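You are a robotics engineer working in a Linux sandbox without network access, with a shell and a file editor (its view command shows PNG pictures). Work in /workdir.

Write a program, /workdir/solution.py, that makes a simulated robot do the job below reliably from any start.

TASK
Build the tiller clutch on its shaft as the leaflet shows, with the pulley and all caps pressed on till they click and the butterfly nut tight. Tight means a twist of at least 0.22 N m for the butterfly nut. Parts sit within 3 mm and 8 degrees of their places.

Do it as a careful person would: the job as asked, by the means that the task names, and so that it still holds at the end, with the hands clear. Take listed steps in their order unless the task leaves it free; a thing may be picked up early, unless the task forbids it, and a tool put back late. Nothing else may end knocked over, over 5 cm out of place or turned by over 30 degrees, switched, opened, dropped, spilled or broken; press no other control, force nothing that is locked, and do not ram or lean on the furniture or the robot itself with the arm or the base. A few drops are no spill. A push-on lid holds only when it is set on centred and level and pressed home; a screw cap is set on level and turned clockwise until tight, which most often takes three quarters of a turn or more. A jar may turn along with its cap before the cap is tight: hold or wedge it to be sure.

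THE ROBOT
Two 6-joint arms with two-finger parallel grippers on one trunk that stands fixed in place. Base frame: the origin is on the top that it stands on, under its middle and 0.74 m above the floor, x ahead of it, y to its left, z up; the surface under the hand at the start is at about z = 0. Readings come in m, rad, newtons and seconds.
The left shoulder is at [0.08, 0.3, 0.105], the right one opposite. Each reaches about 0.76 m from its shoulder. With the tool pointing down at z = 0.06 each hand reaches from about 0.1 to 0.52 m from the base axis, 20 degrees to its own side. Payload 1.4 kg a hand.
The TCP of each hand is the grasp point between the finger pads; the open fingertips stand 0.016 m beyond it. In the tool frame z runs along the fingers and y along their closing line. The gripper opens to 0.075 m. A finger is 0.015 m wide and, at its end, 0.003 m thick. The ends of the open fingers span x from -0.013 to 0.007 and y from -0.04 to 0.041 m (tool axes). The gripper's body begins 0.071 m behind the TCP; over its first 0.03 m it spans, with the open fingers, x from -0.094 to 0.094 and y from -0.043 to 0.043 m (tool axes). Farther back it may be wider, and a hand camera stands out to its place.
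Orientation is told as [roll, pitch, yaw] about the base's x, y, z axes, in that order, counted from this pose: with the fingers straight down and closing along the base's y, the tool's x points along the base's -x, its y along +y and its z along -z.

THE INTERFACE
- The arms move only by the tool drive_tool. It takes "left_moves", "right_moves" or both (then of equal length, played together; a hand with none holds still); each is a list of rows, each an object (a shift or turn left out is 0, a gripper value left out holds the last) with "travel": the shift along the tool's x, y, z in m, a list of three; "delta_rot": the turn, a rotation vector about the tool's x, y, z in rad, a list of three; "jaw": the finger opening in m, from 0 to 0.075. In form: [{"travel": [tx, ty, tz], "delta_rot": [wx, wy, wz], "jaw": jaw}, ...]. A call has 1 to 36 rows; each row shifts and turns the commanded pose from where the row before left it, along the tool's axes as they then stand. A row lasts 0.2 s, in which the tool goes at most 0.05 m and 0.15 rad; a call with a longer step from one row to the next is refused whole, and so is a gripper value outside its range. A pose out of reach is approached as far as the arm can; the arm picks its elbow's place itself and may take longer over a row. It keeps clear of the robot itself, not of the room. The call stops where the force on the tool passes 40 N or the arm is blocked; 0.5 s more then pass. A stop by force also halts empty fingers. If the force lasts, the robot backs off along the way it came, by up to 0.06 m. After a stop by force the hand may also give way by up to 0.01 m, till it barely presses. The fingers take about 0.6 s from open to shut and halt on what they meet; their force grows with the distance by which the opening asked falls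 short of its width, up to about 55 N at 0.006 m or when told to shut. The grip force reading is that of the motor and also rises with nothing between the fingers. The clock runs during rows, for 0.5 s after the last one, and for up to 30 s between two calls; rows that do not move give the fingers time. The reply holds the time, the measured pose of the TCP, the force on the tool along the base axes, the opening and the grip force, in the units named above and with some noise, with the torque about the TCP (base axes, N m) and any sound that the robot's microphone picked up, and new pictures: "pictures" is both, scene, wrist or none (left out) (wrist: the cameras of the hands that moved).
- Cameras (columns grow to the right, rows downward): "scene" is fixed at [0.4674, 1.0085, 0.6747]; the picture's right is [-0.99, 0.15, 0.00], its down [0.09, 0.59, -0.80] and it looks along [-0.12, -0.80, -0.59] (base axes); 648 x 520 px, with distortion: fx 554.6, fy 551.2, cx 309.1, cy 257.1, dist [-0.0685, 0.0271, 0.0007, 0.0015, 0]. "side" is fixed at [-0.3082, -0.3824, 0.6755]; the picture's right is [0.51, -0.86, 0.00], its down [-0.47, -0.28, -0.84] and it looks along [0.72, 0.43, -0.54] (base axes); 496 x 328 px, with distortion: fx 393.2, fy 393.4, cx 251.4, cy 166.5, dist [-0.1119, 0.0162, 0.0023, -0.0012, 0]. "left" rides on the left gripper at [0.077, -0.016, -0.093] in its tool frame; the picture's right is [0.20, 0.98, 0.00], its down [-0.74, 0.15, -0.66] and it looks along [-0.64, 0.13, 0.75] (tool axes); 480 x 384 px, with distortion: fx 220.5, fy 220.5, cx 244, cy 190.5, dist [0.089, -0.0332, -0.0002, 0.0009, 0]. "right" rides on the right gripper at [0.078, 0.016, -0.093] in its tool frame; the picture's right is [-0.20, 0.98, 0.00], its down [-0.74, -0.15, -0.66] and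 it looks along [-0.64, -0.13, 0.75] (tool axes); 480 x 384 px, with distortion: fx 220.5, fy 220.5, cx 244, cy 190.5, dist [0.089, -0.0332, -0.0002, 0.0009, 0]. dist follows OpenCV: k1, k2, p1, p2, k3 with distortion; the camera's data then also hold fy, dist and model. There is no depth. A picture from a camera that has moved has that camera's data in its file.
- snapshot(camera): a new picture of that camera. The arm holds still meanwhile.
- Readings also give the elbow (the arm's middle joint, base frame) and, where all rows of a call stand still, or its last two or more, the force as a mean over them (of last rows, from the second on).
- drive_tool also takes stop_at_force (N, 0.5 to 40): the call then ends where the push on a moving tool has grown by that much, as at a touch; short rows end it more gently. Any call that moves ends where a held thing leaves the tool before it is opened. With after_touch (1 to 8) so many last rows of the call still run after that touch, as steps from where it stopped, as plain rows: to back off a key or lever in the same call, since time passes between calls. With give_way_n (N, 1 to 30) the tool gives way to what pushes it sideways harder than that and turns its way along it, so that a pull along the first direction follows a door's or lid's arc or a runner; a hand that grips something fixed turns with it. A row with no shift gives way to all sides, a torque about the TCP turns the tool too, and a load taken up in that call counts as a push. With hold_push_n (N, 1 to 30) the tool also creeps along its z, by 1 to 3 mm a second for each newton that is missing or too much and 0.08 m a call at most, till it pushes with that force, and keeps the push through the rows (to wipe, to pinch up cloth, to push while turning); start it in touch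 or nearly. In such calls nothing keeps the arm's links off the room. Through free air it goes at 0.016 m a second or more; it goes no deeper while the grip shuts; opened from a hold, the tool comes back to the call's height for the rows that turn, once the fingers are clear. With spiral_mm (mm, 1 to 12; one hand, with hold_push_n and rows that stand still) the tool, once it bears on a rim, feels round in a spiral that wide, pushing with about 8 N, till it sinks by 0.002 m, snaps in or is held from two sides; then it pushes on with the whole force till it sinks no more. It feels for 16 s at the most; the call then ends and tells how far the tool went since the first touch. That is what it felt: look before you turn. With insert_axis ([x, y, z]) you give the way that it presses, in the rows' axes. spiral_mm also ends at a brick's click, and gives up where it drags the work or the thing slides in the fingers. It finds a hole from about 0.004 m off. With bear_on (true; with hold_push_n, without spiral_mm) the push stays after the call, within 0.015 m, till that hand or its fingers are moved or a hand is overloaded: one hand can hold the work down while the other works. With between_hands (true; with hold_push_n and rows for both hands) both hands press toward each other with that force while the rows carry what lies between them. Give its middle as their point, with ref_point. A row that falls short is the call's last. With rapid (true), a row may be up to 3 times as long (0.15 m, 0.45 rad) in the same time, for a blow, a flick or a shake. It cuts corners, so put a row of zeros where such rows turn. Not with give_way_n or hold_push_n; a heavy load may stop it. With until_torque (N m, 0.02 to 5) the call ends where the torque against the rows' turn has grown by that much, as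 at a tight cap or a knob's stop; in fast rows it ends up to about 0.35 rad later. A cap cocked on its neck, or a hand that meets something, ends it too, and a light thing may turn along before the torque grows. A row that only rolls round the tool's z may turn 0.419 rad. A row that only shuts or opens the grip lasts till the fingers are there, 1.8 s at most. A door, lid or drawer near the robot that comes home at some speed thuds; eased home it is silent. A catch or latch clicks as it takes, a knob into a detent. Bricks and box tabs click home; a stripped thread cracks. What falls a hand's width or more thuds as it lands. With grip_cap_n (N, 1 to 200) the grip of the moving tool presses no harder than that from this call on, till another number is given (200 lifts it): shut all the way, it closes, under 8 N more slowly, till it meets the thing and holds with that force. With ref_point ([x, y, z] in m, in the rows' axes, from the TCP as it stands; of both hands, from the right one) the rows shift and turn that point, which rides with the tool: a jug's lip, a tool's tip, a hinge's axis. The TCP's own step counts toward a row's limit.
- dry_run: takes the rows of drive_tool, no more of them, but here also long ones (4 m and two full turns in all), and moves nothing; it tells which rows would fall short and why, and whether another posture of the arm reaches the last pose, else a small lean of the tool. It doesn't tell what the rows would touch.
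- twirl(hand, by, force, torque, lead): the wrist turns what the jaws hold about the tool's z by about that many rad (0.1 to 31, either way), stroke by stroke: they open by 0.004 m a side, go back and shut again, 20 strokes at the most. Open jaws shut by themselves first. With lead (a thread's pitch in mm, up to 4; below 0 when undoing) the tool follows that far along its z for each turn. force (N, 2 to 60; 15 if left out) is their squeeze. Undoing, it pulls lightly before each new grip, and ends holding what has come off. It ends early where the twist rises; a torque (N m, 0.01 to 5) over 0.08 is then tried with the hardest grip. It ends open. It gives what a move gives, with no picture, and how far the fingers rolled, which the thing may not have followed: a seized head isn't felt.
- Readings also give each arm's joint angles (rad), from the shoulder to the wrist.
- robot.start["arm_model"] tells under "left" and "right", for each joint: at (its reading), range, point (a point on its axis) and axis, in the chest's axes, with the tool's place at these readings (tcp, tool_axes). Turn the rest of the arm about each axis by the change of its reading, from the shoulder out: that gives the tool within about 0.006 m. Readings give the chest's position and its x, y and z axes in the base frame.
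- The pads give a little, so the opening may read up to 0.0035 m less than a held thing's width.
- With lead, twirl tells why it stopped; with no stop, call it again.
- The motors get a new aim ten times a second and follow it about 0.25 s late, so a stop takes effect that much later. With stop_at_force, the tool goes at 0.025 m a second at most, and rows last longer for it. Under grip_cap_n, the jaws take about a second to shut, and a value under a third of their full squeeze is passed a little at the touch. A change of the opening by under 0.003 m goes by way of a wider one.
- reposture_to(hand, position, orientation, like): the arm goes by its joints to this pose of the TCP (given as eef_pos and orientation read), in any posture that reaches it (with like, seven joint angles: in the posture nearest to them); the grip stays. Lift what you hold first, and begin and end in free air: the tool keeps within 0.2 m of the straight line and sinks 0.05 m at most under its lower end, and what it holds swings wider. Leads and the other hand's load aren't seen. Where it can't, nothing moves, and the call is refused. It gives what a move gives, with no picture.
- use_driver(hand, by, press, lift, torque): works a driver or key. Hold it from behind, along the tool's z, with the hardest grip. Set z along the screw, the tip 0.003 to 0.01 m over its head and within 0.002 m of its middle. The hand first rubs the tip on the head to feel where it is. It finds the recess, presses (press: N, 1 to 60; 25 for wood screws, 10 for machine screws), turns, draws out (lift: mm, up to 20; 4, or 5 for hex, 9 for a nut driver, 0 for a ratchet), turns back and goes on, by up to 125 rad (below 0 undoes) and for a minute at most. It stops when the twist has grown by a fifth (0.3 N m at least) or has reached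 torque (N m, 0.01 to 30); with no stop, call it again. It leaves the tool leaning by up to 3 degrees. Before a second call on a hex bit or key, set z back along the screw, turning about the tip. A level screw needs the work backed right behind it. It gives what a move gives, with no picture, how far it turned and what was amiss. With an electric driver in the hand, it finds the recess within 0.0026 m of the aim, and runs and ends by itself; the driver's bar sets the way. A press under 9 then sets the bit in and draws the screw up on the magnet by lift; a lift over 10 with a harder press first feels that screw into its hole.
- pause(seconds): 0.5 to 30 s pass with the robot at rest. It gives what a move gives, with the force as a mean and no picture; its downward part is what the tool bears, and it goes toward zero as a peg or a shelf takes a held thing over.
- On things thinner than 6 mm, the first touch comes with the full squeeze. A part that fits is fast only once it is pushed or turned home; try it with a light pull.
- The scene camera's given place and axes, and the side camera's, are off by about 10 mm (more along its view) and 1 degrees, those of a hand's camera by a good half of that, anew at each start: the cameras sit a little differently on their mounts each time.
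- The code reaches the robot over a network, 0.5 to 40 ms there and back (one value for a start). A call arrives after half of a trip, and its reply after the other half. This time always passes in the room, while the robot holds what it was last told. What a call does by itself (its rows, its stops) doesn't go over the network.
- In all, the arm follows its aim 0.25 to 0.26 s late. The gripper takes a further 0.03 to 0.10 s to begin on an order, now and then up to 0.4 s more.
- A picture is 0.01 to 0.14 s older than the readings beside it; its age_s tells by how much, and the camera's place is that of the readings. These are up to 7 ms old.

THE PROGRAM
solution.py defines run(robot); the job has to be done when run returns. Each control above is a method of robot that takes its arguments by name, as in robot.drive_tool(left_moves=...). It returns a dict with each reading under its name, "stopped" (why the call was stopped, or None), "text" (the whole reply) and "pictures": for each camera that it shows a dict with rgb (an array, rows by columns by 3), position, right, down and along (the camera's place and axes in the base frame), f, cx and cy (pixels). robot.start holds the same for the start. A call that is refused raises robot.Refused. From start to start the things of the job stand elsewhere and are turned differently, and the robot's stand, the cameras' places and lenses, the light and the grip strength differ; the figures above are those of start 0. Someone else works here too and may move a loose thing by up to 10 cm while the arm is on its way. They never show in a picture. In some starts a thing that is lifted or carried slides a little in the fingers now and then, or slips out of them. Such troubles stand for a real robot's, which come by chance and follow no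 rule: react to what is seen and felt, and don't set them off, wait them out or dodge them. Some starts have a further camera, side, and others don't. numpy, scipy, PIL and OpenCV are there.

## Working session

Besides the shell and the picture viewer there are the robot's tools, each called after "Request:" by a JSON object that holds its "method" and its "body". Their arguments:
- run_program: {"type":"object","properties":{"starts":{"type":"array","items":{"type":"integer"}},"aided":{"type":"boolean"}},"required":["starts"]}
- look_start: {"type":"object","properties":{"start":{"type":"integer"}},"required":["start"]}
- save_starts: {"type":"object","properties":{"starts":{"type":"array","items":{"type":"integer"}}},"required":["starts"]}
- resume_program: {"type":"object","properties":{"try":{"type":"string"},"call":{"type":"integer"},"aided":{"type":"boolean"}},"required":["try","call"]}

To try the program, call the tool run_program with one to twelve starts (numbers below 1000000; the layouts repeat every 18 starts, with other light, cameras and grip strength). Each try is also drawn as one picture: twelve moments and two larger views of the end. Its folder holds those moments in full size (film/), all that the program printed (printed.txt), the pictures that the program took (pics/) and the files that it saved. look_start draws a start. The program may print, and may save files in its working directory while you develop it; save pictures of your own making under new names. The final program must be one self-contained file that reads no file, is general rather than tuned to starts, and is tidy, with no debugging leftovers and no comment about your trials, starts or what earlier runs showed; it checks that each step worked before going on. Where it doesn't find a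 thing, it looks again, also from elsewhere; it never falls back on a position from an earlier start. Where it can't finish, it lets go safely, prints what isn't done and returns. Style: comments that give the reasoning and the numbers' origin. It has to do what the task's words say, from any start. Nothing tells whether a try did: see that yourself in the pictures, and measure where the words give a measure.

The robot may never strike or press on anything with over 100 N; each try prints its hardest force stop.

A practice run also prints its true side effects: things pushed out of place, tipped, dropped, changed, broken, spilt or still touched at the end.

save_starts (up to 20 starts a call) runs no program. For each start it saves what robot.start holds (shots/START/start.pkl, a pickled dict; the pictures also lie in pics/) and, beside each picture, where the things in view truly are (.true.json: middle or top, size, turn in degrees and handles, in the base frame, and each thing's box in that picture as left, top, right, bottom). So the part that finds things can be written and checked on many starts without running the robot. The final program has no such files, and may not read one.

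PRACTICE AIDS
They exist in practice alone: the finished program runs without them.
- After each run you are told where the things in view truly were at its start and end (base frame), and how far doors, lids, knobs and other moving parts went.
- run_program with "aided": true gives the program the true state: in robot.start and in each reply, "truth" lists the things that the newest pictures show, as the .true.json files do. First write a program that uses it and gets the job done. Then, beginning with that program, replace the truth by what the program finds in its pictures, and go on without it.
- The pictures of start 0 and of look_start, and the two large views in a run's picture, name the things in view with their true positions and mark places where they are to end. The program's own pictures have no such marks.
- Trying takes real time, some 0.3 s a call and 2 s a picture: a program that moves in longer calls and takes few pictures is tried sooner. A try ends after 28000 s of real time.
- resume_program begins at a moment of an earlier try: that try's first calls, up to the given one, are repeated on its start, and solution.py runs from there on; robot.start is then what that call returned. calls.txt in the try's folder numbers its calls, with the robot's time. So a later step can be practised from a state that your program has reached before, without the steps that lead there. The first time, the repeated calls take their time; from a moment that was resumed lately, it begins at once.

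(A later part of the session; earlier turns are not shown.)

View /workdir/view/a.png

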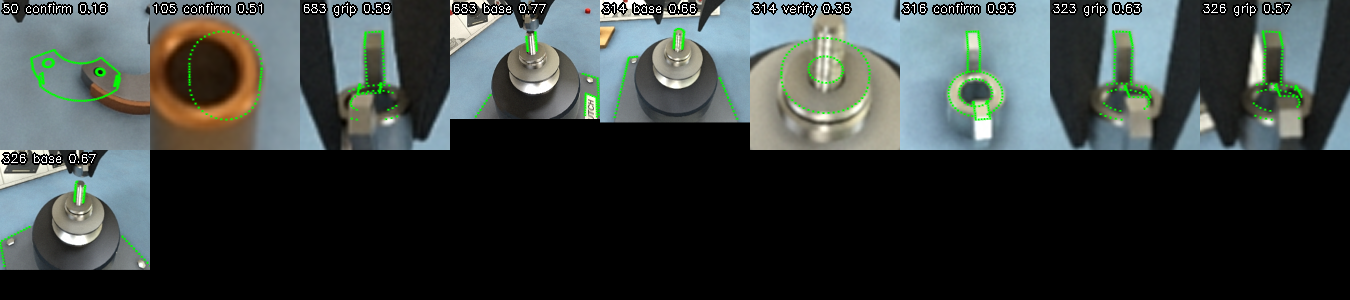

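```bash
cd /workdir && wc -l src/*.py && cat src/00_head.py src/05_debug.py src/10_frames.py src/27_kinds.py src/28_steps.py
```

```text
   11 src/00_head.py
    2 src/05_debug.py
  161 src/10_frames.py
   83 src/20_shapes.py
  117 src/25_parts.py
   88 src/27_kinds.py
   26 src/28_steps.py
  128 src/30_views.py
  288 src/40_arm.py
   77 src/50_finding.py
   80 src/55_spotting.py
  171 src/60_room.py
  213 src/70_bench.py
   78 src/80_planning.py
  158 src/85_handling.py
   61 src/87_nut.py
   43 src/90_run.py
 1785 total
"""Builds the tiller clutch on its shaft."""

from collections import namedtuple
from copy import copy
from functools import partial

import cv2
import numpy as np
from scipy.sparse.csgraph import dijkstra
from scipy.spatial import cKDTree
from scipy.spatial.transform import Rotation
def note(*args):  #D
    pass  #D
# --------------------------------------------------------------------------------------------
# Frames. A pose is a 4 x 4 matrix; every helper also takes whole stacks of them.
# --------------------------------------------------------------------------------------------

MM = 0.001
DEG = np.pi / 180
X, Y, Z = 0, 1, 2


def shift(x=0.0, y=0.0, z=0.0):
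    place = np.stack(np.broadcast_arrays(x, y, z), -1)
    pose = np.tile(np.eye(4), place.shape[:-1] + (1, 1))
    pose[..., :3, 3] = place
    return pose


def turn(axis, angle):
    i, j = (axis + 1) % 3, (axis + 2) % 3
    pose = np.tile(np.eye(4), np.shape(angle) + (1, 1))
    pose[..., i, i] = pose[..., j, j] = np.cos(angle)
    pose[..., j, i] = np.sin(angle)
    pose[..., i, j] = -pose[..., j, i]
    return pose


def inverse(pose):
    back = np.zeros_like(pose)
    back[..., :3, :3] = np.swapaxes(pose[..., :3, :3], -1, -2)
    back[..., :3, 3:] = -back[..., :3, :3] @ pose[..., :3, 3:]
    back[..., 3, 3] = 1
    return back


def motion(six):
    """The pose for six numbers: a shift and a rotation vector."""
    six = np.array(six, float)
    pose = shift(six[..., 0], six[..., 1], six[..., 2])
    spin = Rotation.from_rotvec(six[..., 3:].reshape(-1, 3))
    pose[..., :3, :3] = spin.as_matrix().reshape(six.shape[:-1] + (3, 3))
    return pose


def between(first, second):
    """The shift and rotation vector that lead from one pose to another, in the first one's axes."""
    pose = inverse(first) @ second
    spin = Rotation.from_matrix(pose[..., :3, :3].reshape(-1, 3, 3)).as_rotvec()
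    return np.concatenate([pose[..., :3, 3], spin.reshape(pose.shape[:-2] + (3,))], -1)


def carry(pose, points):
    """Points given in a pose's frame, told in the frame that the pose is given in."""
    return np.asarray(points) @ np.swapaxes(pose[..., :3, :3], -1, -2) + pose[..., None, :3, 3]


def flat(x, y, yaw=0.0, z=0.0):
    return shift(x, y, z) @ turn(Z, yaw)


def yaw_of(pose):
    return np.arctan2(pose[..., 1, 0], pose[..., 0, 0])


def lean_of(pose):
    return np.arccos(np.clip(pose[..., 2, 2], -1, 1))


def length(vectors):
    return np.sqrt(np.square(vectors).sum(-1))


def unit(vectors):
    return vectors / np.maximum(length(vectors), 1e-12)[..., None]


def apart(first, second):
    """The distance between two poses as seen from above."""
    return length(first[..., :2, 3] - second[..., :2, 3])


def combinations(*choices):
    """Every way to take one value from each list, as one array for each list."""
    return [values.ravel() for values in np.meshgrid(*choices, indexing="ij")]


def spread(shifts, turns, frame=np.eye(4)):
    """The covariance of a pose that is unsure by so much along and about the axes of frame."""
    step = 1e-5
    moves = between(np.eye(4), frame @ motion(step * np.eye(6)) @ inverse(frame)) / step
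    sigma = np.r_[np.broadcast_to(shifts, 3), np.broadcast_to(turns, 3)]
    return (moves.T * sigma**2) @ moves


# --------------------------------------------------------------------------------------------
# The arm as its motors tell it. Lengths and ranges are those of robot.start["arm_model"].
# --------------------------------------------------------------------------------------------

SHOULDER = 0.02
UPPER_ARM = 0.264
FOREARM = (-0.06, 0.245)
WRIST = 0.074
WRIST_TO_TOOL = shift(0.044, 0, 0.1664)
LOWEST = np.array([-2.58, -1.536, 0.035, -1.536, -1.536, -2.06])
HIGHEST = np.array([2.58, 2.06, 3.05, 1.536, 1.536, 2.06])
STRAIGHT_ELBOW = -np.arctan2(*FOREARM)
DOWNWARD = turn(Y, np.pi)


def links(q):
    """The frames of upper arm, forearm, wrist, hand and tool, in the frame of the arm's foot."""
    upper = turn(Z, q[..., 0]) @ shift(SHOULDER) @ turn(Y, q[..., 1])
    fore = upper @ shift(z=UPPER_ARM) @ turn(Y, q[..., 2])
    wrist = fore @ shift(FOREARM[0], 0, FOREARM[1]) @ turn(Y, q[..., 3])
    hand = wrist @ shift(z=WRIST) @ turn(X, q[..., 4])
    return upper, fore, wrist, hand, hand @ turn(Z, q[..., 5]) @ WRIST_TO_TOOL


def posture(tool):
    """The elbow-up joint angles for a tool pose in the foot's frame; NaN where it is too far."""
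    x, y, z = np.moveaxis((tool @ inverse(WRIST_TO_TOOL))[..., :3, 3], -1, 0)
    swing = np.arctan2(y, x)
    rest = turn(Z, -swing) @ tool
    pitch = np.arctan2(rest[..., 0, 2], rest[..., 2, 2]) % (2 * np.pi)
    out = np.hypot(x, y) - SHOULDER - WRIST * np.sin(pitch)
    up = z - WRIST * np.cos(pitch)
    fore = np.hypot(*FOREARM)
    cosine = (out**2 + up**2 - UPPER_ARM**2 - fore**2) / (2 * UPPER_ARM * fore)
    bend = np.arccos(np.where(abs(cosine) <= 1, cosine, np.nan))
    shoulder = np.arctan2(out, up) - np.arctan2(fore * np.sin(bend), UPPER_ARM + fore * cosine)
    elbow = bend + STRAIGHT_ELBOW
    side = np.arcsin(np.clip(-rest[..., 1, 2], -1, 1))
    roll = np.arctan2(rest[..., 1, 0], rest[..., 1, 1])
    return np.stack([swing, shoulder, elbow, pitch - shoulder - elbow, side, roll], -1)


def leeway(q):
    """How far the nearest joint is from the end of its range (rad); below zero if beyond."""
    return np.nan_to_num(np.minimum(q - LOWEST, HIGHEST - q).min(-1), nan=-1.0)


def weight_on_joints(q):
    """The torque of the arm's own weight at each joint, from rough link masses in kg."""
    frames = links(q)
    shoulder, elbow, wrist, hand = (frame[..., :3, 3] for frame in frames[:4])
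    axes = [frames[0][..., :3, Y]] * 3 + [frames[3][..., :3, X]]
    masses = (
        (1.5, (shoulder + elbow) / 2, 1),
        (1.0, (elbow + wrist) / 2, 2),
        (0.85, hand - 0.02 * axes[3], 3),
        (0.7, hand + 0.06 * frames[3][..., :3, Z], 4),
    )
    torque = np.zeros(q.shape)
    for mass, centre, bearers in masses:
        for joint in range(bearers):
            lever, axis = centre - frames[joint][..., :3, 3], axes[joint]
            torque[..., joint + 1] += 9.81 * mass * (lever[..., X] * axis[..., Y] - lever[..., Y] * axis[..., X])
    return torque


def hand_at(heading, pitch=0.0, side=0.0):
    """Fingers down with the camera behind the heading, then tipped ahead and to the side."""
    return turn(Z, heading) @ turn(X, side) @ turn(Y, -pitch) @ DOWNWARD
ROUND = np.arange(0, 360, 10) * DEG
GREY, YELLOW, RED = range(3)
FINGERTIPS = shift(z=0.016)
WIDEST = 0.075


class Hold:
    """A way to hold a part: the width across the grip (mm) and the tool's poses in the part's frame.

    The fingertips go to x, y and z (mm), with the hand at one of the headings (degrees).
    """

    def __init__(self, width, z, headings=0, x=0, y=0):
        # A tipped finger's corner dips and falls behind, so it is held that much higher and farther on.
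        pitch = np.arange(-0.6, 0.96, 0.1)
        tipped = shift(5 * MM * np.sin(pitch), 0, FINGER_FRONT * MM * abs(np.sin(pitch))) @ hand_at(0, pitch)
        places = flat(x * MM, y * MM, np.multiply(headings, DEG), z * MM).reshape(-1, 1, 4, 4)
        self.width, self.grasps = width * MM, (places @ tipped @ inverse(FINGERTIPS)).reshape(-1, 4, 4)

    def opening(self, spare):
        return min(self.width + spare, WIDEST)


class Kind:
    """A kind of part, with sizes in mm in its own frame.

    par: the usual score of its shape in a clear picture. posts: cylinders (x, y, radius, low,
    high) that enclose it. holds: the first is the one to fit it with. alike: the turns that leave
    it the same. x: where its middle lies.
    """

    def __init__(self, name, shape, par, hue, posts, holds, alike=ROUND, x=0.0):
        self.name, self.shape, self.par, self.hue, self.posts = name, shape, par, hue, posts
        self.holds, self.alike = holds, np.array(alike)
        self.middle = shift(x * MM, 0, max(post[-1] for post in posts) * MM / 2)

    def outline(self, eye):
        """Its shape against any background."""
        return self.shape(eye) * [1, 1, 1, 1, 1, 1, 0]


SHOE_POSTS = [(x, y, 11, 0, 13) for x, y in arc(33, -36, 36, 4)]
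# Fingers across a shoe's width would foul the shaft, so it is fitted held from end to end.
SHOE_HOLDS = [Hold(64.8, 5, (0, 180), 25.3), Hold(21, 3, np.add.outer((-90, 90), (-20, 0, 20)), *arc(33.4, -20, 20, 2).T)]
NUT_POSTS = [(0, 0, 9, 0, 12)] + [(x, 0, 3, 3, 22) for x in (-17, -12, 12, 17)]
NUT_HOLDS = [Hold(18, 3, (-18, 0, 18)), Hold(39.3, 7, 90)]
BOARD_POSTS = [(x, y, 16, 0, 10) for x in (-42, -21, 0, 21, 42) for y in (-15, 15)] + [(x, 0, 7, 0, 27) for x in (-28, 28)]
# The washers wait on the shoulders of the board's two pegs.
PEGS = shift(np.array([-28, 28]) * MM, 0, 21 * MM)

SHOE = Kind("shoe", shoe_shape, 0.73, GREY, SHOE_POSTS, SHOE_HOLDS, [0], 25.3)
PIN_CAP = Kind("pin cap", pin_cap_shape, 0.86, YELLOW, [(0, 0, 7, 0, 10)], [Hold(14, 2.5)])
THRUST_WASHER = Kind("thrust washer", thrust_washer_shape, 0.68, YELLOW, [(0, 0, 17, 0, 3)], [Hold(34, -2.5)])
SLEEVE = Kind("bearing sleeve", sleeve_shape, 0.72, YELLOW, [(0, 0, 10, 0, 28)], [Hold(20, 13)])
DRUM = Kind("drum", drum_shape, 0.7, GREY, [(0, 0, 48.5, 0, 26), (0, 0, 15, 26, 50)], [Hold(30, 32)])
PULLEY = Kind("pulley", pulley_shape, 0.72, GREY, [(0, 0, 28, 0, 18)], [Hold(56, 1)])
TOP_WASHER = Kind("top washer", top_washer_shape, 0.7, GREY, [(0, 0, 14, 0, 3)], [Hold(28, -2.5)])
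NUT = Kind("butterfly nut", nut_shape, 0.66, GREY, NUT_POSTS, NUT_HOLDS, [0, np.pi])
THREAD_CAP = Kind("thread cap", thread_cap_shape, 0.86, RED, [(0, 0, 7.5, 0, 14)], [Hold(15, 3.5)])
BOARD = Kind("peg board", board_shape, 0.75, YELLOW, BOARD_POSTS, [Hold(56, 2)], [0, np.pi])


class Thing:
    """A part: its pose in the room, and in the tool's frame (grip) while it is held.

    merit tells how good the best picture of it was.
    """

    def __init__(self, kind, pose, merit=0.0):
        self.kind, self.pose, self.merit = kind, pose, merit
        self.grip = None
        self.fitted = False

    @property
    def middle(self):
        return self.pose @ self.kind.middle

    def move_to(self, pose):
        """Takes a new pose, of those that look alike the one nearest to the old."""
        poses = pose @ turn(Z, self.kind.alike)
        self.pose = poses[length(between(self.pose, poses)[:, 3:]).argmin()]

    def solids(self):
        return [cylinder(self.pose, *post) for post in self.kind.posts]

    def load(self):
        rims = [np.c_[circle(radius, x, y)[::3], np.full(12, low)] for x, y, radius, low, _ in self.kind.posts]
        return carry(self.grip, np.concatenate(rims) * MM)
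class Step:
    """A step of the leaflet: the seats of its parts in the base's frame.

    In mm: their height, the top of the pin or shaft that they go onto, and how far above the seat
    a part that is properly on may come to a halt before it is pressed or screwed (slack).
    """

    def __init__(self, kind, height, top, slack=3.5, places=((0, 0),), yaws=0, clicks=False):
        self.kind, self.clicks = kind, clicks
        self.seats = flat(*np.transpose(places) * MM, np.multiply(yaws, DEG), height * MM)
        self.rise, self.slack = (top - height) * MM, slack * MM


STEPS = [
    Step(SHOE, ROTOR_TOP, PIVOT_TOP, yaws=SHOE_ANGLES),
    Step(PIN_CAP, 58.2, PIVOT_TOP, 5, places=PIVOT_PINS, clicks=True),
    Step(THRUST_WASHER, COLLAR_TOP, SHAFT_TOP),
    Step(SLEEVE, 68, SHAFT_TOP),
    Step(DRUM, 45, SHAFT_TOP),
    Step(PULLEY, 71, SHAFT_TOP, 12, clicks=True),
    Step(TOP_WASHER, 96.3, SHAFT_TOP),
    Step(NUT, 99.3, SHAFT_TOP, 14),
    Step(THREAD_CAP, 114.5, SHAFT_TOP, 6, clicks=True),
]
# A part is brought in this far over the top of its pin.
HOVER = 0.012
```

```bash
cd /workdir && cat src/40_arm.py
```

```text
# --------------------------------------------------------------------------------------------
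# An arm: where it truly is, how it moves, and what its camera sees.
# --------------------------------------------------------------------------------------------

# What sets the true hand apart from the read one, and how large each error is on this robot.
ZERO, FOOT, SAG, PLAY, MOUNT = (slice(i, i + 6) for i in range(0, 30, 6))
USUAL_ERRORS = np.zeros(30)
USUAL_ERRORS[SAG] = np.array([0, 0.1, 0.1, 0.15, 0.15, 0]) * DEG
USUAL_ERRORS[PLAY] = np.array([-0.13, -0.03, -0.03, -0.03, -0.07, -0.12]) * DEG
ERROR_SIZES = np.r_[
    np.full(6, 2 * DEG),
    [8 * MM, 8 * MM, 6 * MM, 0.7 * DEG, 0.7 * DEG, 0.01 * DEG],
    np.full(6, 0.1 * DEG),
    np.array([0.08, 0.03, 0.03, 0.05, 0.06, 0.1]) * DEG,
    [6 * MM] * 3 + [0.3 * DEG] * 3,
]
# What this model leaves unexplained at each joint.
JOINT_NOISE = np.array([0.06, 0.05, 0.05, 0.08, 0.08, 0.1]) * DEG
# A motor turns this far to either side while it takes up its gear's play.
PLAY_WIDTH = 0.2 * DEG
# Friction holds each joint this far behind its aim; the motors pull with so many N m per rad.
LAG = np.array([0.2, 0.5, 0.45, 0.35, 0.2, 0.3]) * DEG
STIFFNESS = np.array([80, 80, 80, 40, 15, 15])
FEET = {"left": shift(0.06, 0.3, 0.105), "right": shift(0.06, -0.3, 0.105)}


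class Setback(Exception):
    """A step didn't work this time."""


class Arm:
    def __init__(self, side, link):
        self.side, self.link = side, link
        self.errors = USUAL_ERRORS.copy()
        self.play = np.zeros(6)
        self.q = None
        self.read(link.robot.start)
        self.mount = inverse(self.told) @ View(link.robot.start["pictures"][side]).pose
        self.aim, self.bias, self.jaw = self.told, np.zeros(6), WIDEST

    def read(self, reply):
        self.told = shift(*reply[f"{self.side}_eef_pos"])
        self.told[:3, :3] = Rotation.from_euler("xyz", reply[f"{self.side}_orientation"]).as_matrix() @ DOWNWARD[:3, :3]
        angles = np.array(reply[f"{self.side}_joint angles"])
        mirror = 1 if self.side == "right" else -1
        q = (angles[[0, 1, 3, 4, 5, 6]] - [0, 0, 0, 0, np.pi / 2, 0]) * [mirror, 1, 1, 1, mirror, mirror]
        # The joint angles are rounded more coarsely than the position, so it refines them.
        weights = np.array([10, 10, 10, 1, 1, 1])
        miss = between(self.told_tool(q + 1e-5 * np.eye(7, 6)), self.told) * weights
        gain = (miss[6] - miss[:6]).T / 1e-5
        q = q + np.linalg.solve(gain.T @ gain + 0.1 * np.eye(6), gain.T @ miss[6])
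        if self.q is not None:
            self.play = np.clip(self.play + (q - self.q) / PLAY_WIDTH, -1, 1)
        self.q = q
        self.opening = reply[f"{self.side}_opening"]
        self.force = np.array(reply.get(f"{self.side}_mean force", reply[f"{self.side}_contact_force"]))
        self.torque = np.array(reply[f"{self.side}_wrist_torque"])

    def told_tool(self, q):
        return FEET[self.side] @ links(q)[-1]

    def frames(self, q, play=0.0, errors=None):
        """The true frames of the links in the room when the motors read q."""
        errors = self.errors if errors is None else errors
        true = q + errors[..., ZERO] + errors[..., SAG] * weight_on_joints(q) + errors[..., PLAY] * play
        foot = FEET[self.side] @ motion(errors[..., FOOT])
        return [foot @ frame for frame in links(true)]

    def camera(self, q, play=0.0, errors=None):
        errors = self.errors if errors is None else errors
        return self.frames(q, play, errors)[-1] @ motion(errors[..., MOUNT]) @ self.mount

    @property
    def eye(self):
        """The camera's pose in the tool's frame."""
        return motion(self.errors[MOUNT]) @ self.mount

    @property
    def tool(self):
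        return self.frames(self.q, self.play)[-1]

    def solve(self, tool):
        """The motor angles that truly bring the tool from where it is to this pose in the room."""
        q = posture(inverse(FEET[self.side] @ motion(self.errors[FOOT])) @ tool) - self.errors[ZERO]
        q = q - self.errors[SAG] * weight_on_joints(q)
        ahead = q - self.q - self.errors[PLAY] * self.play
        return q - self.errors[PLAY] * np.clip(self.play + 2 * ahead / PLAY_WIDTH, -1, 1)

    def drive(self, postures=(), rest=0, **options):
        """One call that leads the motors' aim through these postures, then rests so many rows."""
        poses = np.concatenate([[self.aim], self.told_tool(np.reshape(postures, (-1, 6)))])
        poses = np.concatenate([poses] + [poses[-1:]] * rest)
        steps = np.round(between(poses[:-1], poses[1:]), 8).tolist()
        rows = [{"travel": step[:3], "delta_rot": step[3:], "jaw": float(self.jaw)} for step in steps]
        reply = self.link.call("drive_tool", **{f"{self.side}_moves": rows}, **options)
        stopped = reply["stopped"] or "out of reach" * ("out of reach" in reply["text"])
        self.aim = poses[-1]
        # Either of these sets the aims of both arms back to where their tools are.
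        for arm in self.link.arms if stopped else ():
            arm.aim = arm.told
        return stopped

    def set_jaw(self, opening, **options):
        self.jaw = min(max(opening, 0.0), WIDEST)
        self.drive(rest=3, **options)

    def follow(self, path, pace=1.0, free=True):
        """Goes through these postures, easing in and out so that the soft joints don't swing.

        Each joint is aimed ahead by its lag. What a free move still misses, as under a load, is
        kept as a bias for the next.
        """
        path = densely(np.r_[[self.q], path], 0.01)
        poses = self.told_tool(path)
        steps = between(poses[:-1], poses[1:])
        effort = np.max([length(steps[:, :3]) / 0.04, length(steps[:, 3:]) / 0.115, abs(np.diff(path, axis=0)).max(1) / 0.15], 0)
        marks = np.r_[0, np.cumsum(effort / pace)]
        count = int(np.ceil(marks[-1] + min(2, 2 * marks[-1]))) or 1
        speed = np.minimum(1, np.minimum(np.arange(count) + 1, count - np.arange(count)) / 3)
        stops = np.cumsum(speed) / speed.sum() * marks[-1]
        rows = np.transpose([np.interp(stops, marks, joint) for joint in path.T])
        aims = rows + self.bias + LAG * np.tanh(np.diff(np.r_[[self.q], rows], axis=0) / (0.02 * DEG))
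        for batch in np.array_split(np.arange(count), count // 36 + 1):
            stopped = self.drive(aims[batch])
            miss = between(self.told, self.told_tool(rows[batch[-1]]))
            if stopped or free and (length(miss[:3]) > 0.02 or length(miss[3:]) > 0.1):
                raise Setback(f"the {self.side} arm didn't get through ({stopped or 'it fell short'})")
        if free:
            self.bias = np.clip(self.bias + 0.5 * (rows[-1] - self.q), -1.5 * DEG, 1.5 * DEG)

    def slide(self, tool, pace=0.5, free=True):
        """Goes straight to a true pose."""
        path = self.solve(line(self.tool, tool, 0.005))
        if leeway(path).min() < -0.02:
            raise Setback(f"the {self.side} arm can't reach there")
        self.follow(path, pace, free)

    def settle(self, tool):
        """Goes slowly to a true pose in free air, and again while that leaves it over 2 mm off."""
        for _ in range(4):
            self.slide(tool, 0.2)
            if length((self.tool - tool)[:3, 3]) < 2 * MM:
                break

    def give(self, q, push):
        """How far beyond postures to aim for the fingertips to push straight down (N).

        Aiming straight below would also push sideways, since the wrist is the softest joint.
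        """
        heights = (self.frames(q[..., None, :] + 1e-5 * np.eye(7, 6))[-1] @ shift(z=0.01))[..., Z, 3]
        return push * (heights[..., 6:] - heights[..., :6]) / 1e-5 / STIFFNESS

    def bear(self, push=0.0):
        """Pushes straight down on what the fingers hold; with no push, takes the strain out of the arm."""
        aims = [posture(inverse(FEET[self.side]) @ self.aim), self.q + self.bias + self.give(self.q, push)]
        self.drive(densely(np.array(aims), 0.02)[1:], rest=2)

    def look(self, picture=None):
        picture = picture or self.link.call("snapshot", camera=self.side)["pictures"][self.side]
        view = View(picture, self.camera(self.q, self.play))
        view.arm, view.q, view.play = self, self.q, self.play
        corners = finger_corners(self.opening)
        rack = np.transpose(combinations((-94, 8), (-80, 0, 80), (-56, -90))) * MM
        for piece in [rack] + [finger[i : i + 2] for finger in corners for i in range(len(finger) - 1)]:
            outline = cv2.convexHull(np.int32(np.round(view.pixels(self.tool, piece.reshape(-1, 3)))))
            cv2.fillConvexPoly(view.clear, outline, 0)
            cv2.polylines(view.clear, [outline], True, 0, 3)
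        return view

    def see_own_fingers(self, picture):
        """Finds how the camera sits on its mount from where the open fingers show."""
        view, shape = View(picture, self.mount), partial(finger_shape, self.opening)
        poses = shift(*combinations(*[np.arange(-18, 18.1, 1.5) * MM] * 3))
        first = poses[view.scan(shape, poses, 1.8).argmax()]
        doubt = spread(ERROR_SIZES[MOUNT][:3], ERROR_SIZES[MOUNT][3:], self.mount)
        self.fingers = view.fit(shape, np.eye(4), doubt, first=first)
        self.errors[MOUNT] = between(self.fingers.pose, np.eye(4))
        return self.fingers.score


def densely(path, step):
    """A path of postures with more of them put in, at most step (rad) apart."""
    pieces = [np.linspace(a, b, int(abs(b - a).max() / step) + 2)[1:] for a, b in zip(path, path[1:])]
    return np.concatenate([path[:1], *pieces])


def line(first, last, step):
    """Poses along the straight way from one pose to another, without the first."""
    move = between(first, last)
    count = int(max(length(move[:3]) / step, length(move[3:]) / (3.2 * step))) + 1
    return first @ motion(np.arange(1, count + 1)[:, None] / count * move)


class Link:
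    """The connection to the robot; it keeps both arms' readings up to date and counts the clicks."""

    def __init__(self, robot):
        self.robot = robot
        self.arms = [Arm(side, self) for side in FEET]
        self.clicks = 0

    def call(self, name, **arguments):
        try:
            reply = getattr(self.robot, name)(**arguments)
        except self.robot.Refused as refusal:
            raise Setback(f"{name} was refused: {refusal}") from refusal
        for arm in self.arms:
            if f"{arm.side}_eef_pos" in reply:
                arm.read(reply)
        # A part snaps as it takes, and pops if it comes off again.
        sounds = str(reply.get("heard"))
        self.clicks += sounds.count("snap") - sounds.count("pop")
        return reply


Sighting = namedtuple("Sighting", "arm q play pose whitening")


class Calibration:
    """Finds both arms' errors and the base's place together, from pictures of the base."""

    def __init__(self, arms, base):
        self.arms, self.sightings = arms, []
        self.place = np.r_[base[:2, 3], yaw_of(base)]
        self.sizes = np.r_[ERROR_SIZES, ERROR_SIZES, 0.02, 0.02, 5 * DEG]
        self.doubt = np.diag(self.sizes**2)
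        self.adjust()

    @property
    def base(self):
        return flat(*self.place)

    def columns(self, arm):
        return np.r_[30 * self.arms.index(arm) + np.arange(30), 60:63]

    def predict(self, arm, q, play):
        """The base's pose in the camera's frame, and how it changes with each unknown."""
        state = np.r_[arm.errors, self.place] + 1e-6 * np.eye(34, 33)[:, None]
        seen = inverse(arm.camera(q, play, state[..., :30])) @ flat(state[..., 30], state[..., 31], state[..., 32])
        return seen[33], np.moveaxis(between(seen[33], seen[:33]), 0, -1) / 1e-6

    def wobble(self, view):
        """The covariance that the joints' noise gives to the base's pose in a view."""
        seen = inverse(view.arm.camera(view.q + JOINT_NOISE * np.eye(7, 6), view.play)) @ self.base
        moves = between(seen[6], seen[:6])
        return moves.T @ moves + spread(0.1 * MM, 0.02 * DEG)

    def doubt_in(self, view):
        gain, columns = self.predict(view.arm, view.q[None], view.play)[1][0], self.columns(view.arm)
        return gain @ self.doubt[np.ix_(columns, columns)] @ gain.T + self.wobble(view)

    def news(self, arm, q):
        """How much a sight of the base from each posture would tell; from 0.2 m it is good to 0.4 mm."""
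        poses, gain = self.predict(arm, q, np.zeros(6))
        columns, far = self.columns(arm), length(poses[:, :3, 3])[:, None] / 0.2
        gain = gain / np.where(np.arange(6) < 3, 0.4 * MM * far**2, 0.12 * DEG * far)[..., None]
        return np.linalg.slogdet(np.eye(6) + gain @ self.doubt[np.ix_(columns, columns)] @ np.swapaxes(gain, 1, 2))[1]

    def add(self, view, fit):
        noise = np.linalg.inv(fit.information + np.eye(6)) + self.wobble(view)
        whitening = np.linalg.cholesky(np.linalg.inv(noise)).T
        self.sightings.append(Sighting(view.arm, view.q, view.play, inverse(view.pose) @ fit.pose, whitening))
        self.adjust()

    def adjust(self):
        """Least squares over all sightings; those that disagree with the rest count for less."""
        for round_ in range(3):
            state = np.concatenate([arm.errors for arm in self.arms] + [self.place])
            normal = np.diag(self.sizes**-2.0)
            pull = normal @ (np.r_[USUAL_ERRORS, USUAL_ERRORS, self.place] - state)
            for arm in self.arms:
                columns = self.columns(arm)
                mount = columns[MOUNT]
                normal[np.ix_(mount, mount)] += arm.fingers.information
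                pull[mount] += arm.fingers.information @ (between(arm.fingers.pose, np.eye(4)) - arm.errors[MOUNT])
                own = [sighting[1:] for sighting in self.sightings if sighting.arm is arm]
                if own:
                    q, play, poses, whitening = map(np.array, zip(*own))
                    seen, gain = self.predict(arm, q, play)
                    miss, gain = (whitening @ between(seen, poses)[..., None])[..., 0], whitening @ gain
                    trust = 1 / (1 + (round_ > 0) * np.square(miss).sum(1) / 30)
                    normal[np.ix_(columns, columns)] += np.einsum("n,nij,nik->jk", trust, gain, gain)
                    pull[columns] += np.einsum("n,nij,ni->j", trust, gain, miss)
            self.doubt = np.linalg.inv(normal)
            state = state + self.doubt @ pull
            self.place = state[60:]
            for arm in self.arms:
                arm.errors = state[self.columns(arm)[:30]]
```

```bash
cd /workdir && cat src/60_room.py src/70_bench.py
```

```text
# --------------------------------------------------------------------------------------------
# Keeping clear. The arms are sets of balls; all else is boxes with rounded upright edges.
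# --------------------------------------------------------------------------------------------

Solid = namedtuple("Solid", "pose half rounding")

# On free moves the soft arm strays up to 12 mm from its path.
TRAVEL_GAP = 0.02


def box(pose, xs, ys, zs):
    """A box between these limits (mm) in the frame pose."""
    limits = np.array([xs, ys, zs]) * MM
    return Solid(pose @ shift(*limits.mean(1)), np.ptp(limits, axis=1) / 2, 0.0)


def cylinder(pose, x, y, radius, low, high):
    return box(pose, (x, x), (y, y), (low, high))._replace(rounding=radius * MM)


def distance_to(solid, points):
    beyond = abs(carry(inverse(solid.pose), points)) - solid.half
    sideways = length(np.maximum(beyond[:, :2], 0)) + np.minimum(beyond[:, :2].max(1), 0) - solid.rounding
    beyond = np.c_[sideways, beyond[:, Z]]
    return length(np.maximum(beyond, 0)) + np.minimum(beyond.max(1), 0)


def mast_solids():
    """The mast that leans back between the arms."""
    return [
        cylinder(np.eye(4), 0, 0, 52, 0, 35),
        cylinder(np.eye(4), 0, 0, 42, 0, 90),
        cylinder(shift(z=0.07) @ turn(Y, -MAST_LEAN), 0, 0, 28, 0, 700),
    ]


MAST_LEAN = 17 * DEG


def slab(top):
    """The table, and all over it up to this height (mm)."""
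    return box(np.eye(4), (-2000, 2000), (-2000, 2000), (-1000, top))


def foot_solids(arm):
    """An arm's foot and its plate, as large as the robot's own guard against itself takes them."""
    return [cylinder(FEET[arm.side], 0, 0, 60, -105, 15), box(FEET[arm.side], (-42, 42), (-103, 103), (-105, -52))]


def bench_solids(base):
    """The wall and its lamp. The base is bolted to the bench, so they are measured from it."""
    lamp = base @ shift(0.25, -0.33, 0.4) @ turn(Y, -62 * DEG)
    return [
        box(base, (440, 1500), (-2000, 2000), (0, 2000)),
        cylinder(lamp, 0, 0, 100, -30, 10),
        box(base, (260, 440), (-420, -240), (305, 470)),
    ]


def leaflet_solids(leaflet):
    return [
        box(leaflet @ SHEET, (-213, 213), (-3, SHEET_HEIGHT + 3), (-10, 3)),
        box(leaflet, (-210, 210), (-97, 97), (0, 8)),
    ]


def link_balls(arm, opening):
    """For each link, balls (x, y, z, radius) that cover it with some 5 mm to spare.

    The fingers get nothing to spare, since they have to go close to things.
    """
    upper = [(0, 0, z, 46) for z in (20, 70, 120, 170, 220)] + [(0, 0, 264, 54)]
    fore = [(-35, 0, 30, 50)] + [(-60, 0, z, 42) for z in (65, 100, 135, 170, 205)]
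    wrist = [(0, 0, 0, 49), (0, 0, 37, 40), (-50, 0, 45, 38), (-68, 0, 74, 46)]
    hand = [(0, 0, z, 35) for z in (0, 28, 56)]
    side = np.sign(arm.mount[Y, 3])
    tool = [(x, y, -76, 18) for x in (-82, -58, -33, -8) for y in (-33, -11, 11, 33)]
    tool += [(x, side * (6 + x / 8), -114, 14) for x in (0, 22, 44, 66)] + [(89, side * 18, -107, 23)]
    sections = finger_corners(opening, np.array([14.4, 10, 5, 0, -7, -14, -22, -31, -42, -55]))[0] / MM
    for (front, inner, z), (_, outer, _), (back, _, _), _ in sections:
        radius = (outer - inner) / 2
        for x in np.linspace(front - radius, back + radius, 2 + int((front - back) / max(12, 3 * radius))):
            tool += [(x, sign * (inner + radius), z, radius) for sign in (1, -1)]
    return [np.array(balls) * MM for balls in (upper, fore, wrist, hand, tool)]


# Where the balls of the tool and of its fingers begin, in the list of all.
TOOL_BALLS, FINGER_BALLS = 19, 40


def balls_at(arm, q, opening, load=()):
    """The centres (posture, ball, xyz) and radii of an arm's balls; load is points in the tool's frame."""
    balls = link_balls(arm, opening)
    balls[-1] = np.r_[balls[-1], np.c_[np.reshape(load, (-1, 3)), np.zeros(len(load))]]
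    centres = [carry(frame, own[:, :3]) for frame, own in zip(arm.frames(np.reshape(q, (-1, 6))), balls)]
    return np.concatenate(centres, 1), np.concatenate(balls)[:, 3]


def gaps(arm, q, solids, opening, load=(), enough=0.04, alone=False):
    """How far each ball stays from the solids and, unless alone, the other arm, up to enough."""
    centres, radii = balls_at(arm, q, opening, load)
    points, sizes = centres.reshape(-1, 3), np.tile(radii, len(centres))
    gap = np.full(len(points), enough)
    other = next(one for one in arm.link.arms if one is not arm)
    for solid in solids + foot_solids(other):
        reach = abs(solid.pose[:3, :3]) @ (solid.half + [solid.rounding, solid.rounding, 0]) + enough
        near = np.arange(len(points))
        for axis in (Z, Y, X):
            near = near[abs(points[near, axis] - solid.pose[axis, 3]) < reach[axis] + sizes[near]]
        gap[near] = np.minimum(gap[near], distance_to(solid, points[near]) - sizes[near])
    others, other_radii = balls_at(other, other.q, other.opening)
    near = np.flatnonzero(((points > others.min(1) - 0.15) & (points < others.max(1) + 0.15)).all(1))
    for size in () if alone else (0.025, 0.055):
        tree = cKDTree(others[0][(other_radii > 0.025) == (size > 0.025)])
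        gap[near] = np.minimum(gap[near], tree.query(points[near], distance_upper_bound=0.15)[0] - size - sizes[near])
    gap = gap.reshape(centres.shape[:2])
    # The hand must also keep off its own upper arm and the foot under it.
    hand = centres[:, 16:]
    foot = np.min([distance_to(solid, hand.reshape(-1, 3)) for solid in foot_solids(arm)], 0).reshape(hand.shape[:2])
    axis = centres[:, 5:6] - centres[:, :1]
    share = np.clip(((hand - centres[:, :1]) * axis).sum(-1) / np.square(axis).sum(-1), 0, 1)
    upper = length(hand - centres[:, :1] - share[..., None] * axis) - radii[0]
    gap[:, 16:] = np.minimum(gap[:, 16:], np.minimum(foot, upper) - radii[16:])
    return gap


def route(arm, goal, solids, load=(), margin=TRAVEL_GAP):
    """Postures that lead clear of everything to the goal: the shortest way through a random net.

    Where an end lies closer to something than the margin, the way has to lead away from it.
    """
    opening = max(arm.opening, arm.jaw)
    ends = np.array([arm.q, goal])
    end_gaps = gaps(arm, ends, solids, opening, load)

    def clear(q):
        need = end_gaps - 2 * MM + 0.03 * abs(q[:, None] - ends).max(-1, keepdims=True)
        return (gaps(arm, q, solids, opening, load) >= np.minimum(margin, need.min(1))).all(1)

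    if clear(densely(ends, 0.03)).all():
        return ends[1:]
    random = np.random.default_rng(0)
    for count, scatter in ((60, 0.25), (120, 0.6)):
        share = np.clip(random.uniform(-0.4, 1.4, (count, 1)), 0, 1)
        nodes = ends[0] + share * (ends[1] - ends[0])
        nodes[:, 1:5] += random.uniform(0, 1, (count, 1)) ** 2 * (TUCKED - nodes)[:, 1:5]
        nodes += random.normal(size=nodes.shape) * random.uniform(0, scatter, (count, 1))
        lifted = arm.solve(shift(z=np.array([[0.02], [0.05], [0.09]])) @ arm.frames(ends)[-1]).reshape(-1, 6)
        nodes = np.r_[lifted, nodes]
        nodes = nodes[leeway(nodes) > 0.03]
        nodes = np.r_[ends, nodes[clear(nodes) & (nodes[:, 2] < 2.9) & (nodes[:, 2] > 0.5)]]
        cost, proven = length((nodes[:, None] - nodes) * JOINT_COSTS) + 0.05, set()
        while np.isfinite((found := dijkstra(cost, indices=1, return_predecessors=True))[0][0]):
            path = [0]
            while path[-1] != 1:
                path.append(found[1][path[-1]])
            for a, b in zip(path, path[1:]):
                if (a, b) not in proven and not clear(densely(nodes[[a, b]], 0.03)).all():
                    cost[a, b] = cost[b, a] = np.inf
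                    break
                proven.add((a, b))
            else:
                return nodes[path[1:]]
    if margin > TRAVEL_GAP / 2:
        return route(arm, goal, solids, load, margin / 2)
    raise Setback(f"the {arm.side} arm finds no clear way")


# Drawn in and up: the hand passes over the leaflet, and stays within 0.25 m of the arm's foot.
TUCKED = np.array([0, -0.55, 1.55, 1.4, 0, 0])
JOINT_COSTS = np.array([1, 1, 0.8, 0.6, 0.5, 0.4])
# --------------------------------------------------------------------------------------------
# What is known of the bench, and the looking that keeps it up to date.
# --------------------------------------------------------------------------------------------


class Bench:
    def __init__(self, robot):
        self.link = Link(robot)
        self.arms = self.link.arms
        self.random = np.random.default_rng(1)
        self.calibration = self.leaflet = None
        self.things = []
        self.rests = {kind: rests_of(kind) for kind in (SHOE, PIN_CAP, SLEEVE, DRUM, PULLEY, NUT, THREAD_CAP, BOARD)}
        # For each cell of the map: how likely a part is to be there, and how often it was looked at.
        self.chance, self.looks = np.ones(CELLS.shape[:2]), np.zeros(CELLS.shape[:2])

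    @property
    def base(self):
        return self.calibration.base

    def solids(self, but=(), close=False):
        """All there is to keep clear of. Unless close, that takes in parts that weren't seen yet."""
        solids = mast_solids() + ([] if close else [slab(35)])
        if self.calibration:
            solids += bench_solids(self.base) + [box(self.base, (-70, 70), (-75, 75), (0, 12))]
            solids += [cylinder(self.base, *post) for post in (BASE_POSTS if close else [(0, 0, 43, 0, 65), (0, 0, 8, 0, SHAFT_TOP)])]
        if self.leaflet is not None:
            solids += leaflet_solids(self.leaflet)
        return solids + [solid for thing in self.things if thing not in but for solid in thing.solids()]

    def loose(self, kind=None):
        return [thing for thing in self.things if not thing.fitted and kind in (None, thing.kind)]

    def on_table(self, points, margin=0.0):
        """Whether points lie over the bench, which is 0.85 m by 1.3 m with the base in its middle."""
        return (abs(carry(inverse(self.base), points)[..., :2]) < np.array([0.42, 0.65]) - margin).all(-1)

    def free_seats(self, step):
        """All poses in the room that the next part of a step may end in."""
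        taken = [thing.middle for thing in self.things if thing.fitted and thing.kind == step.kind]
        seats = self.base @ step.seats
        seats = seats[[all(apart(seat, pose) > 0.01 for pose in taken) for seat in seats @ step.kind.middle]]
        return seats if step.kind == SHOE else (seats[:, None] @ turn(Z, ROUND)).reshape(-1, 4, 4)

    def travel(self, arm, goal, held=None, margin=TRAVEL_GAP):
        if leeway(goal) < 0:
            raise Setback(f"the {arm.side} arm can't reach there")
        arm.follow(route(arm, goal, self.solids(but=[held]), held.load() if held else (), margin))

    def make_way_for(self, arm):
        self.park(next(other for other in self.arms if other is not arm))
        arm.jaw = WIDEST

    def park(self, arm, margin=TRAVEL_GAP):
        """Tucks an arm away, turned from the other arm as far as there is room."""
        outward = np.sign(FEET[arm.side][Y, 3])
        options = TUCKED + np.outer(np.arange(-0.2, 1.25, 0.1), [outward, 0, 0, 0, 0, 0])
        room = gaps(arm, options, self.solids(), 0.075, enough=0.06)[:, 1:].min(1)
        goal = options[np.argmax(room - 0.01 * abs(options[:, 0] - 0.6 * outward))]
        if abs(goal - arm.q).max() > 0.15:
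            self.travel(arm, goal, margin=margin)

    def viewpoints(self, arm, point, nearest, farthest, margin, count=120):
        """Random postures whose camera has the point in the half of its picture without fingers."""
        draw = partial(self.random.uniform, size=4000)
        tools = hand_at(draw(-np.pi, np.pi), draw(-0.4, 0.7), draw(-0.6, 0.6))
        distance = nearest + (farthest - nearest) * draw(0, 1) ** 2
        sight = unit(np.c_[draw(-0.3, 0.3), draw(-0.5, -0.35), np.ones(4000)]) * distance[:, None]
        tools[:, :3, 3] = point - carry(tools @ arm.eye, sight[:, None])[:, 0]
        rise = unit((tools @ arm.eye)[:, :3, 3] - point)[:, Z]
        q = arm.solve(tools)
        q = q[(leeway(q) > 0.1) & (q[:, 2] > 0.6) & (rise > 0.5)][: 3 * count]
        if len(q):
            q = q[gaps(arm, q, self.solids(), 0.075, enough=margin)[:, 2:].min(1) >= margin][:count]
        return q

    def get_bearings(self):
        pictures = self.link.robot.start["pictures"]
        for arm in self.arms:
            if arm.see_own_fingers(pictures[arm.side]) < 0.45:
                raise Setback(f"the {arm.side} camera doesn't show its fingers")
        views = {name: View(picture) for name, picture in pictures.items() if name not in FEET}
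        fits = {name: find_base(view, 1 * DEG) for name, view in views.items()}
        fits = {name: fit for name, fit in fits.items() if fit and fit.score > 0.4}
        self.calibration = Calibration(self.arms, max(fits.values(), key=lambda fit: fit.score).pose)
        for name, fit in fits.items():
            view = views[name]
            doubt = spread(0.01, 0.6 * DEG, inverse(self.base) @ view.pose)
            view.pose = self.base @ inverse(view.fit(base_shape, self.base, doubt, first=fit.pose).pose) @ view.pose
        self.leaflet, score = find_leaflet([views[name] for name in fits], self.base)
        print("leaflet", score, {name: fit.score for name, fit in fits.items()})
        for arm in self.arms:
            self.park(arm, 0.035)
        for name in fits:
            self.notice(views[name])
        for arm in self.arms:
            self.make_way_for(arm)
            self.calibrate(arm)

    def calibrate(self, arm, count=8):
        """Looks at the base from the postures about which the least is known."""
        views = []
        for _ in range(2 * count):
            sure = len(views) >= 2
            q = self.viewpoints(arm, self.base[:3, 3] + [0, 0, 0.035], 0.19, 0.45, 0.03 if sure else 0.05)
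            try:
                self.travel(arm, q[self.calibration.news(arm, q).argmax()], margin=TRAVEL_GAP if sure else 0.035)
            except Setback as setback:
                print(setback)
                continue
            view = arm.look()
            fit = seek_base(view, self.base, 4 * self.calibration.doubt_in(view) + spread(3 * MM, 0.5 * DEG))
            if fit.score > 0.42 and fit.count > 250:
                self.calibration.add(view, fit)
                views.append(view)
            if len(views) == count:
                break
        else:
            raise Setback(f"the {arm.side} hand's camera can't make out the base")
        for view in views:
            view.pose = arm.camera(view.q, view.play)
            self.notice(view)

    def notice(self, view):
        """Brings what is known of the loose parts up to date from a picture."""
        tint, eye = tints(view), view.pose[:3, 3]
        bare = bare_cells(view, tint)
        for thing in self.loose():
            if bare.flat[cells_from(thing.middle[:3, 3]).argmin()]:
                self.forget(thing)
        self.chance[bare] = np.minimum(self.chance[bare], 1) * 0.05
        screens = self.solids(but=self.loose(), close=True) + [solid for arm in self.arms for solid in foot_solids(arm)]
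        explained = []
        for outline, hue in patches(view, tint):
            centre = outline.mean(0)
            ray = np.linspace(eye, view.on_level(centre, 0.01)[0], 100)
            if (
                not self.on_table(ray)[-1]
                or min(distance_to(solid, ray).min() for solid in screens) < 0
                or any(cv2.pointPolygonTest(other, centre.tolist(), False) > 0 for other in explained)
            ):
                continue
            thing = recognise(view, outline, hue, self.rests) if length(ray[-1] - eye) < SIGHT else None
            if thing and thing.merit > SURE:
                explained.append(outline)
                for found in [thing] + (washers_on(view, thing) if thing.kind is BOARD else []):
                    self.enter(found, length(ray[-1] - eye))
            else:
                self.chance[cells_from(ray[-1]) < 0.015] = 30

    def enter(self, found, distance):
        """Notes a part. Two can't be in one place, so there the nearer and clearer sight of it wins."""
        if found.merit < SURE:
            return
        found.merit -= distance
        for thing in self.loose():
            room = max(0.018, 0.8 * min(thing.kind.holds[0].width, found.kind.holds[0].width))
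            if (thing.kind is BOARD) == (found.kind is BOARD) and apart(thing.middle, found.middle) < room:
                if found.merit > thing.merit:
                    thing.kind, thing.merit = found.kind, found.merit
                    thing.move_to(found.pose)
                return
        self.things.append(found)

    def forget(self, thing):
        """A part isn't where it was; most likely it is somewhere near."""
        self.things.remove(thing)
        self.chance += 0.02 + 3 * np.exp(-((cells_from(thing.middle[:3, 3]) / 0.12) ** 2))
        self.looks[:] = 0

    def look_at(self, point):
        """A look from close by and as steeply as can be, by the nearer arm if it can get there."""
        for arm in sorted(self.arms, key=lambda arm: length(FEET[arm.side][:3, 3] - point)):
            self.make_way_for(arm)
            q = self.viewpoints(arm, point, 0.2, SIGHT, TRAVEL_GAP)
            if len(q):
                sight = arm.camera(q)[:, :3, 3] - point
                self.travel(arm, q[np.argmin(length(sight) - 0.3 * unit(sight)[:, Z] + 0.03 * length(q - arm.q))])
                return self.notice(arm.look())

    def search(self, wanted, looks):
        """Looks where a part is likeliest to be, till there are as many loose ones as wanted."""
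        points = CELLS.reshape(-1, 3) + [0, 0, 5 * MM]
        reach = np.min([cells_from(foot[:3, 3]) for foot in FEET.values()], 0)
        within = (self.on_table(CELLS, 0.03) & (reach < 0.8)) * np.exp(-((cells_from(self.base[:3, 3]) / 0.35) ** 2))
        for _ in range(looks):
            if all(len(self.loose(kind)) >= count for kind, count in wanted.items()):
                return
            taken = self.solids(close=True) + [solid for arm in self.arms for solid in foot_solids(arm)]
            free = np.min([distance_to(solid, points) for solid in taken], 0).reshape(within.shape)
            promise = self.chance * within * np.clip(free / 0.03, 0, 1) ** 2 * 0.1**self.looks
            point = points[cv2.GaussianBlur(promise, (0, 0), 5).argmax()]
            self.looks[cells_from(point) < 0.06] += 1
            print("search", point[:2].round(2), [k.name for k, c in wanted.items() if len(self.loose(k)) < c])  #D
            try:
                self.look_at(point)
            except Setback as setback:
                print(setback)

    def base_in(self, view):
        """The base as this picture shows it, which takes out what the arm's model errs by here."""
        posts = []
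        for thing in self.things:
            for x, y, radius, low, high in thing.kind.posts:
                x, y, z = carry(inverse(self.base) @ thing.pose, [[x * MM, y * MM, low * MM]])[0] / MM
                posts.append((x, y, radius + 1.5, z, z + high - low))
        fit = view.fit(partial(base_shape, posts=posts), self.base, 4 * self.calibration.doubt_in(view), (3, 2, 2))
        note("base", view, partial(base_shape, posts=posts), self.base, fit)  #D
        return fit.pose if fit.score > 0.4 else self.base


# Wrong shapes get up to 0.75 of a part's usual score.
SURE = 0.8
```

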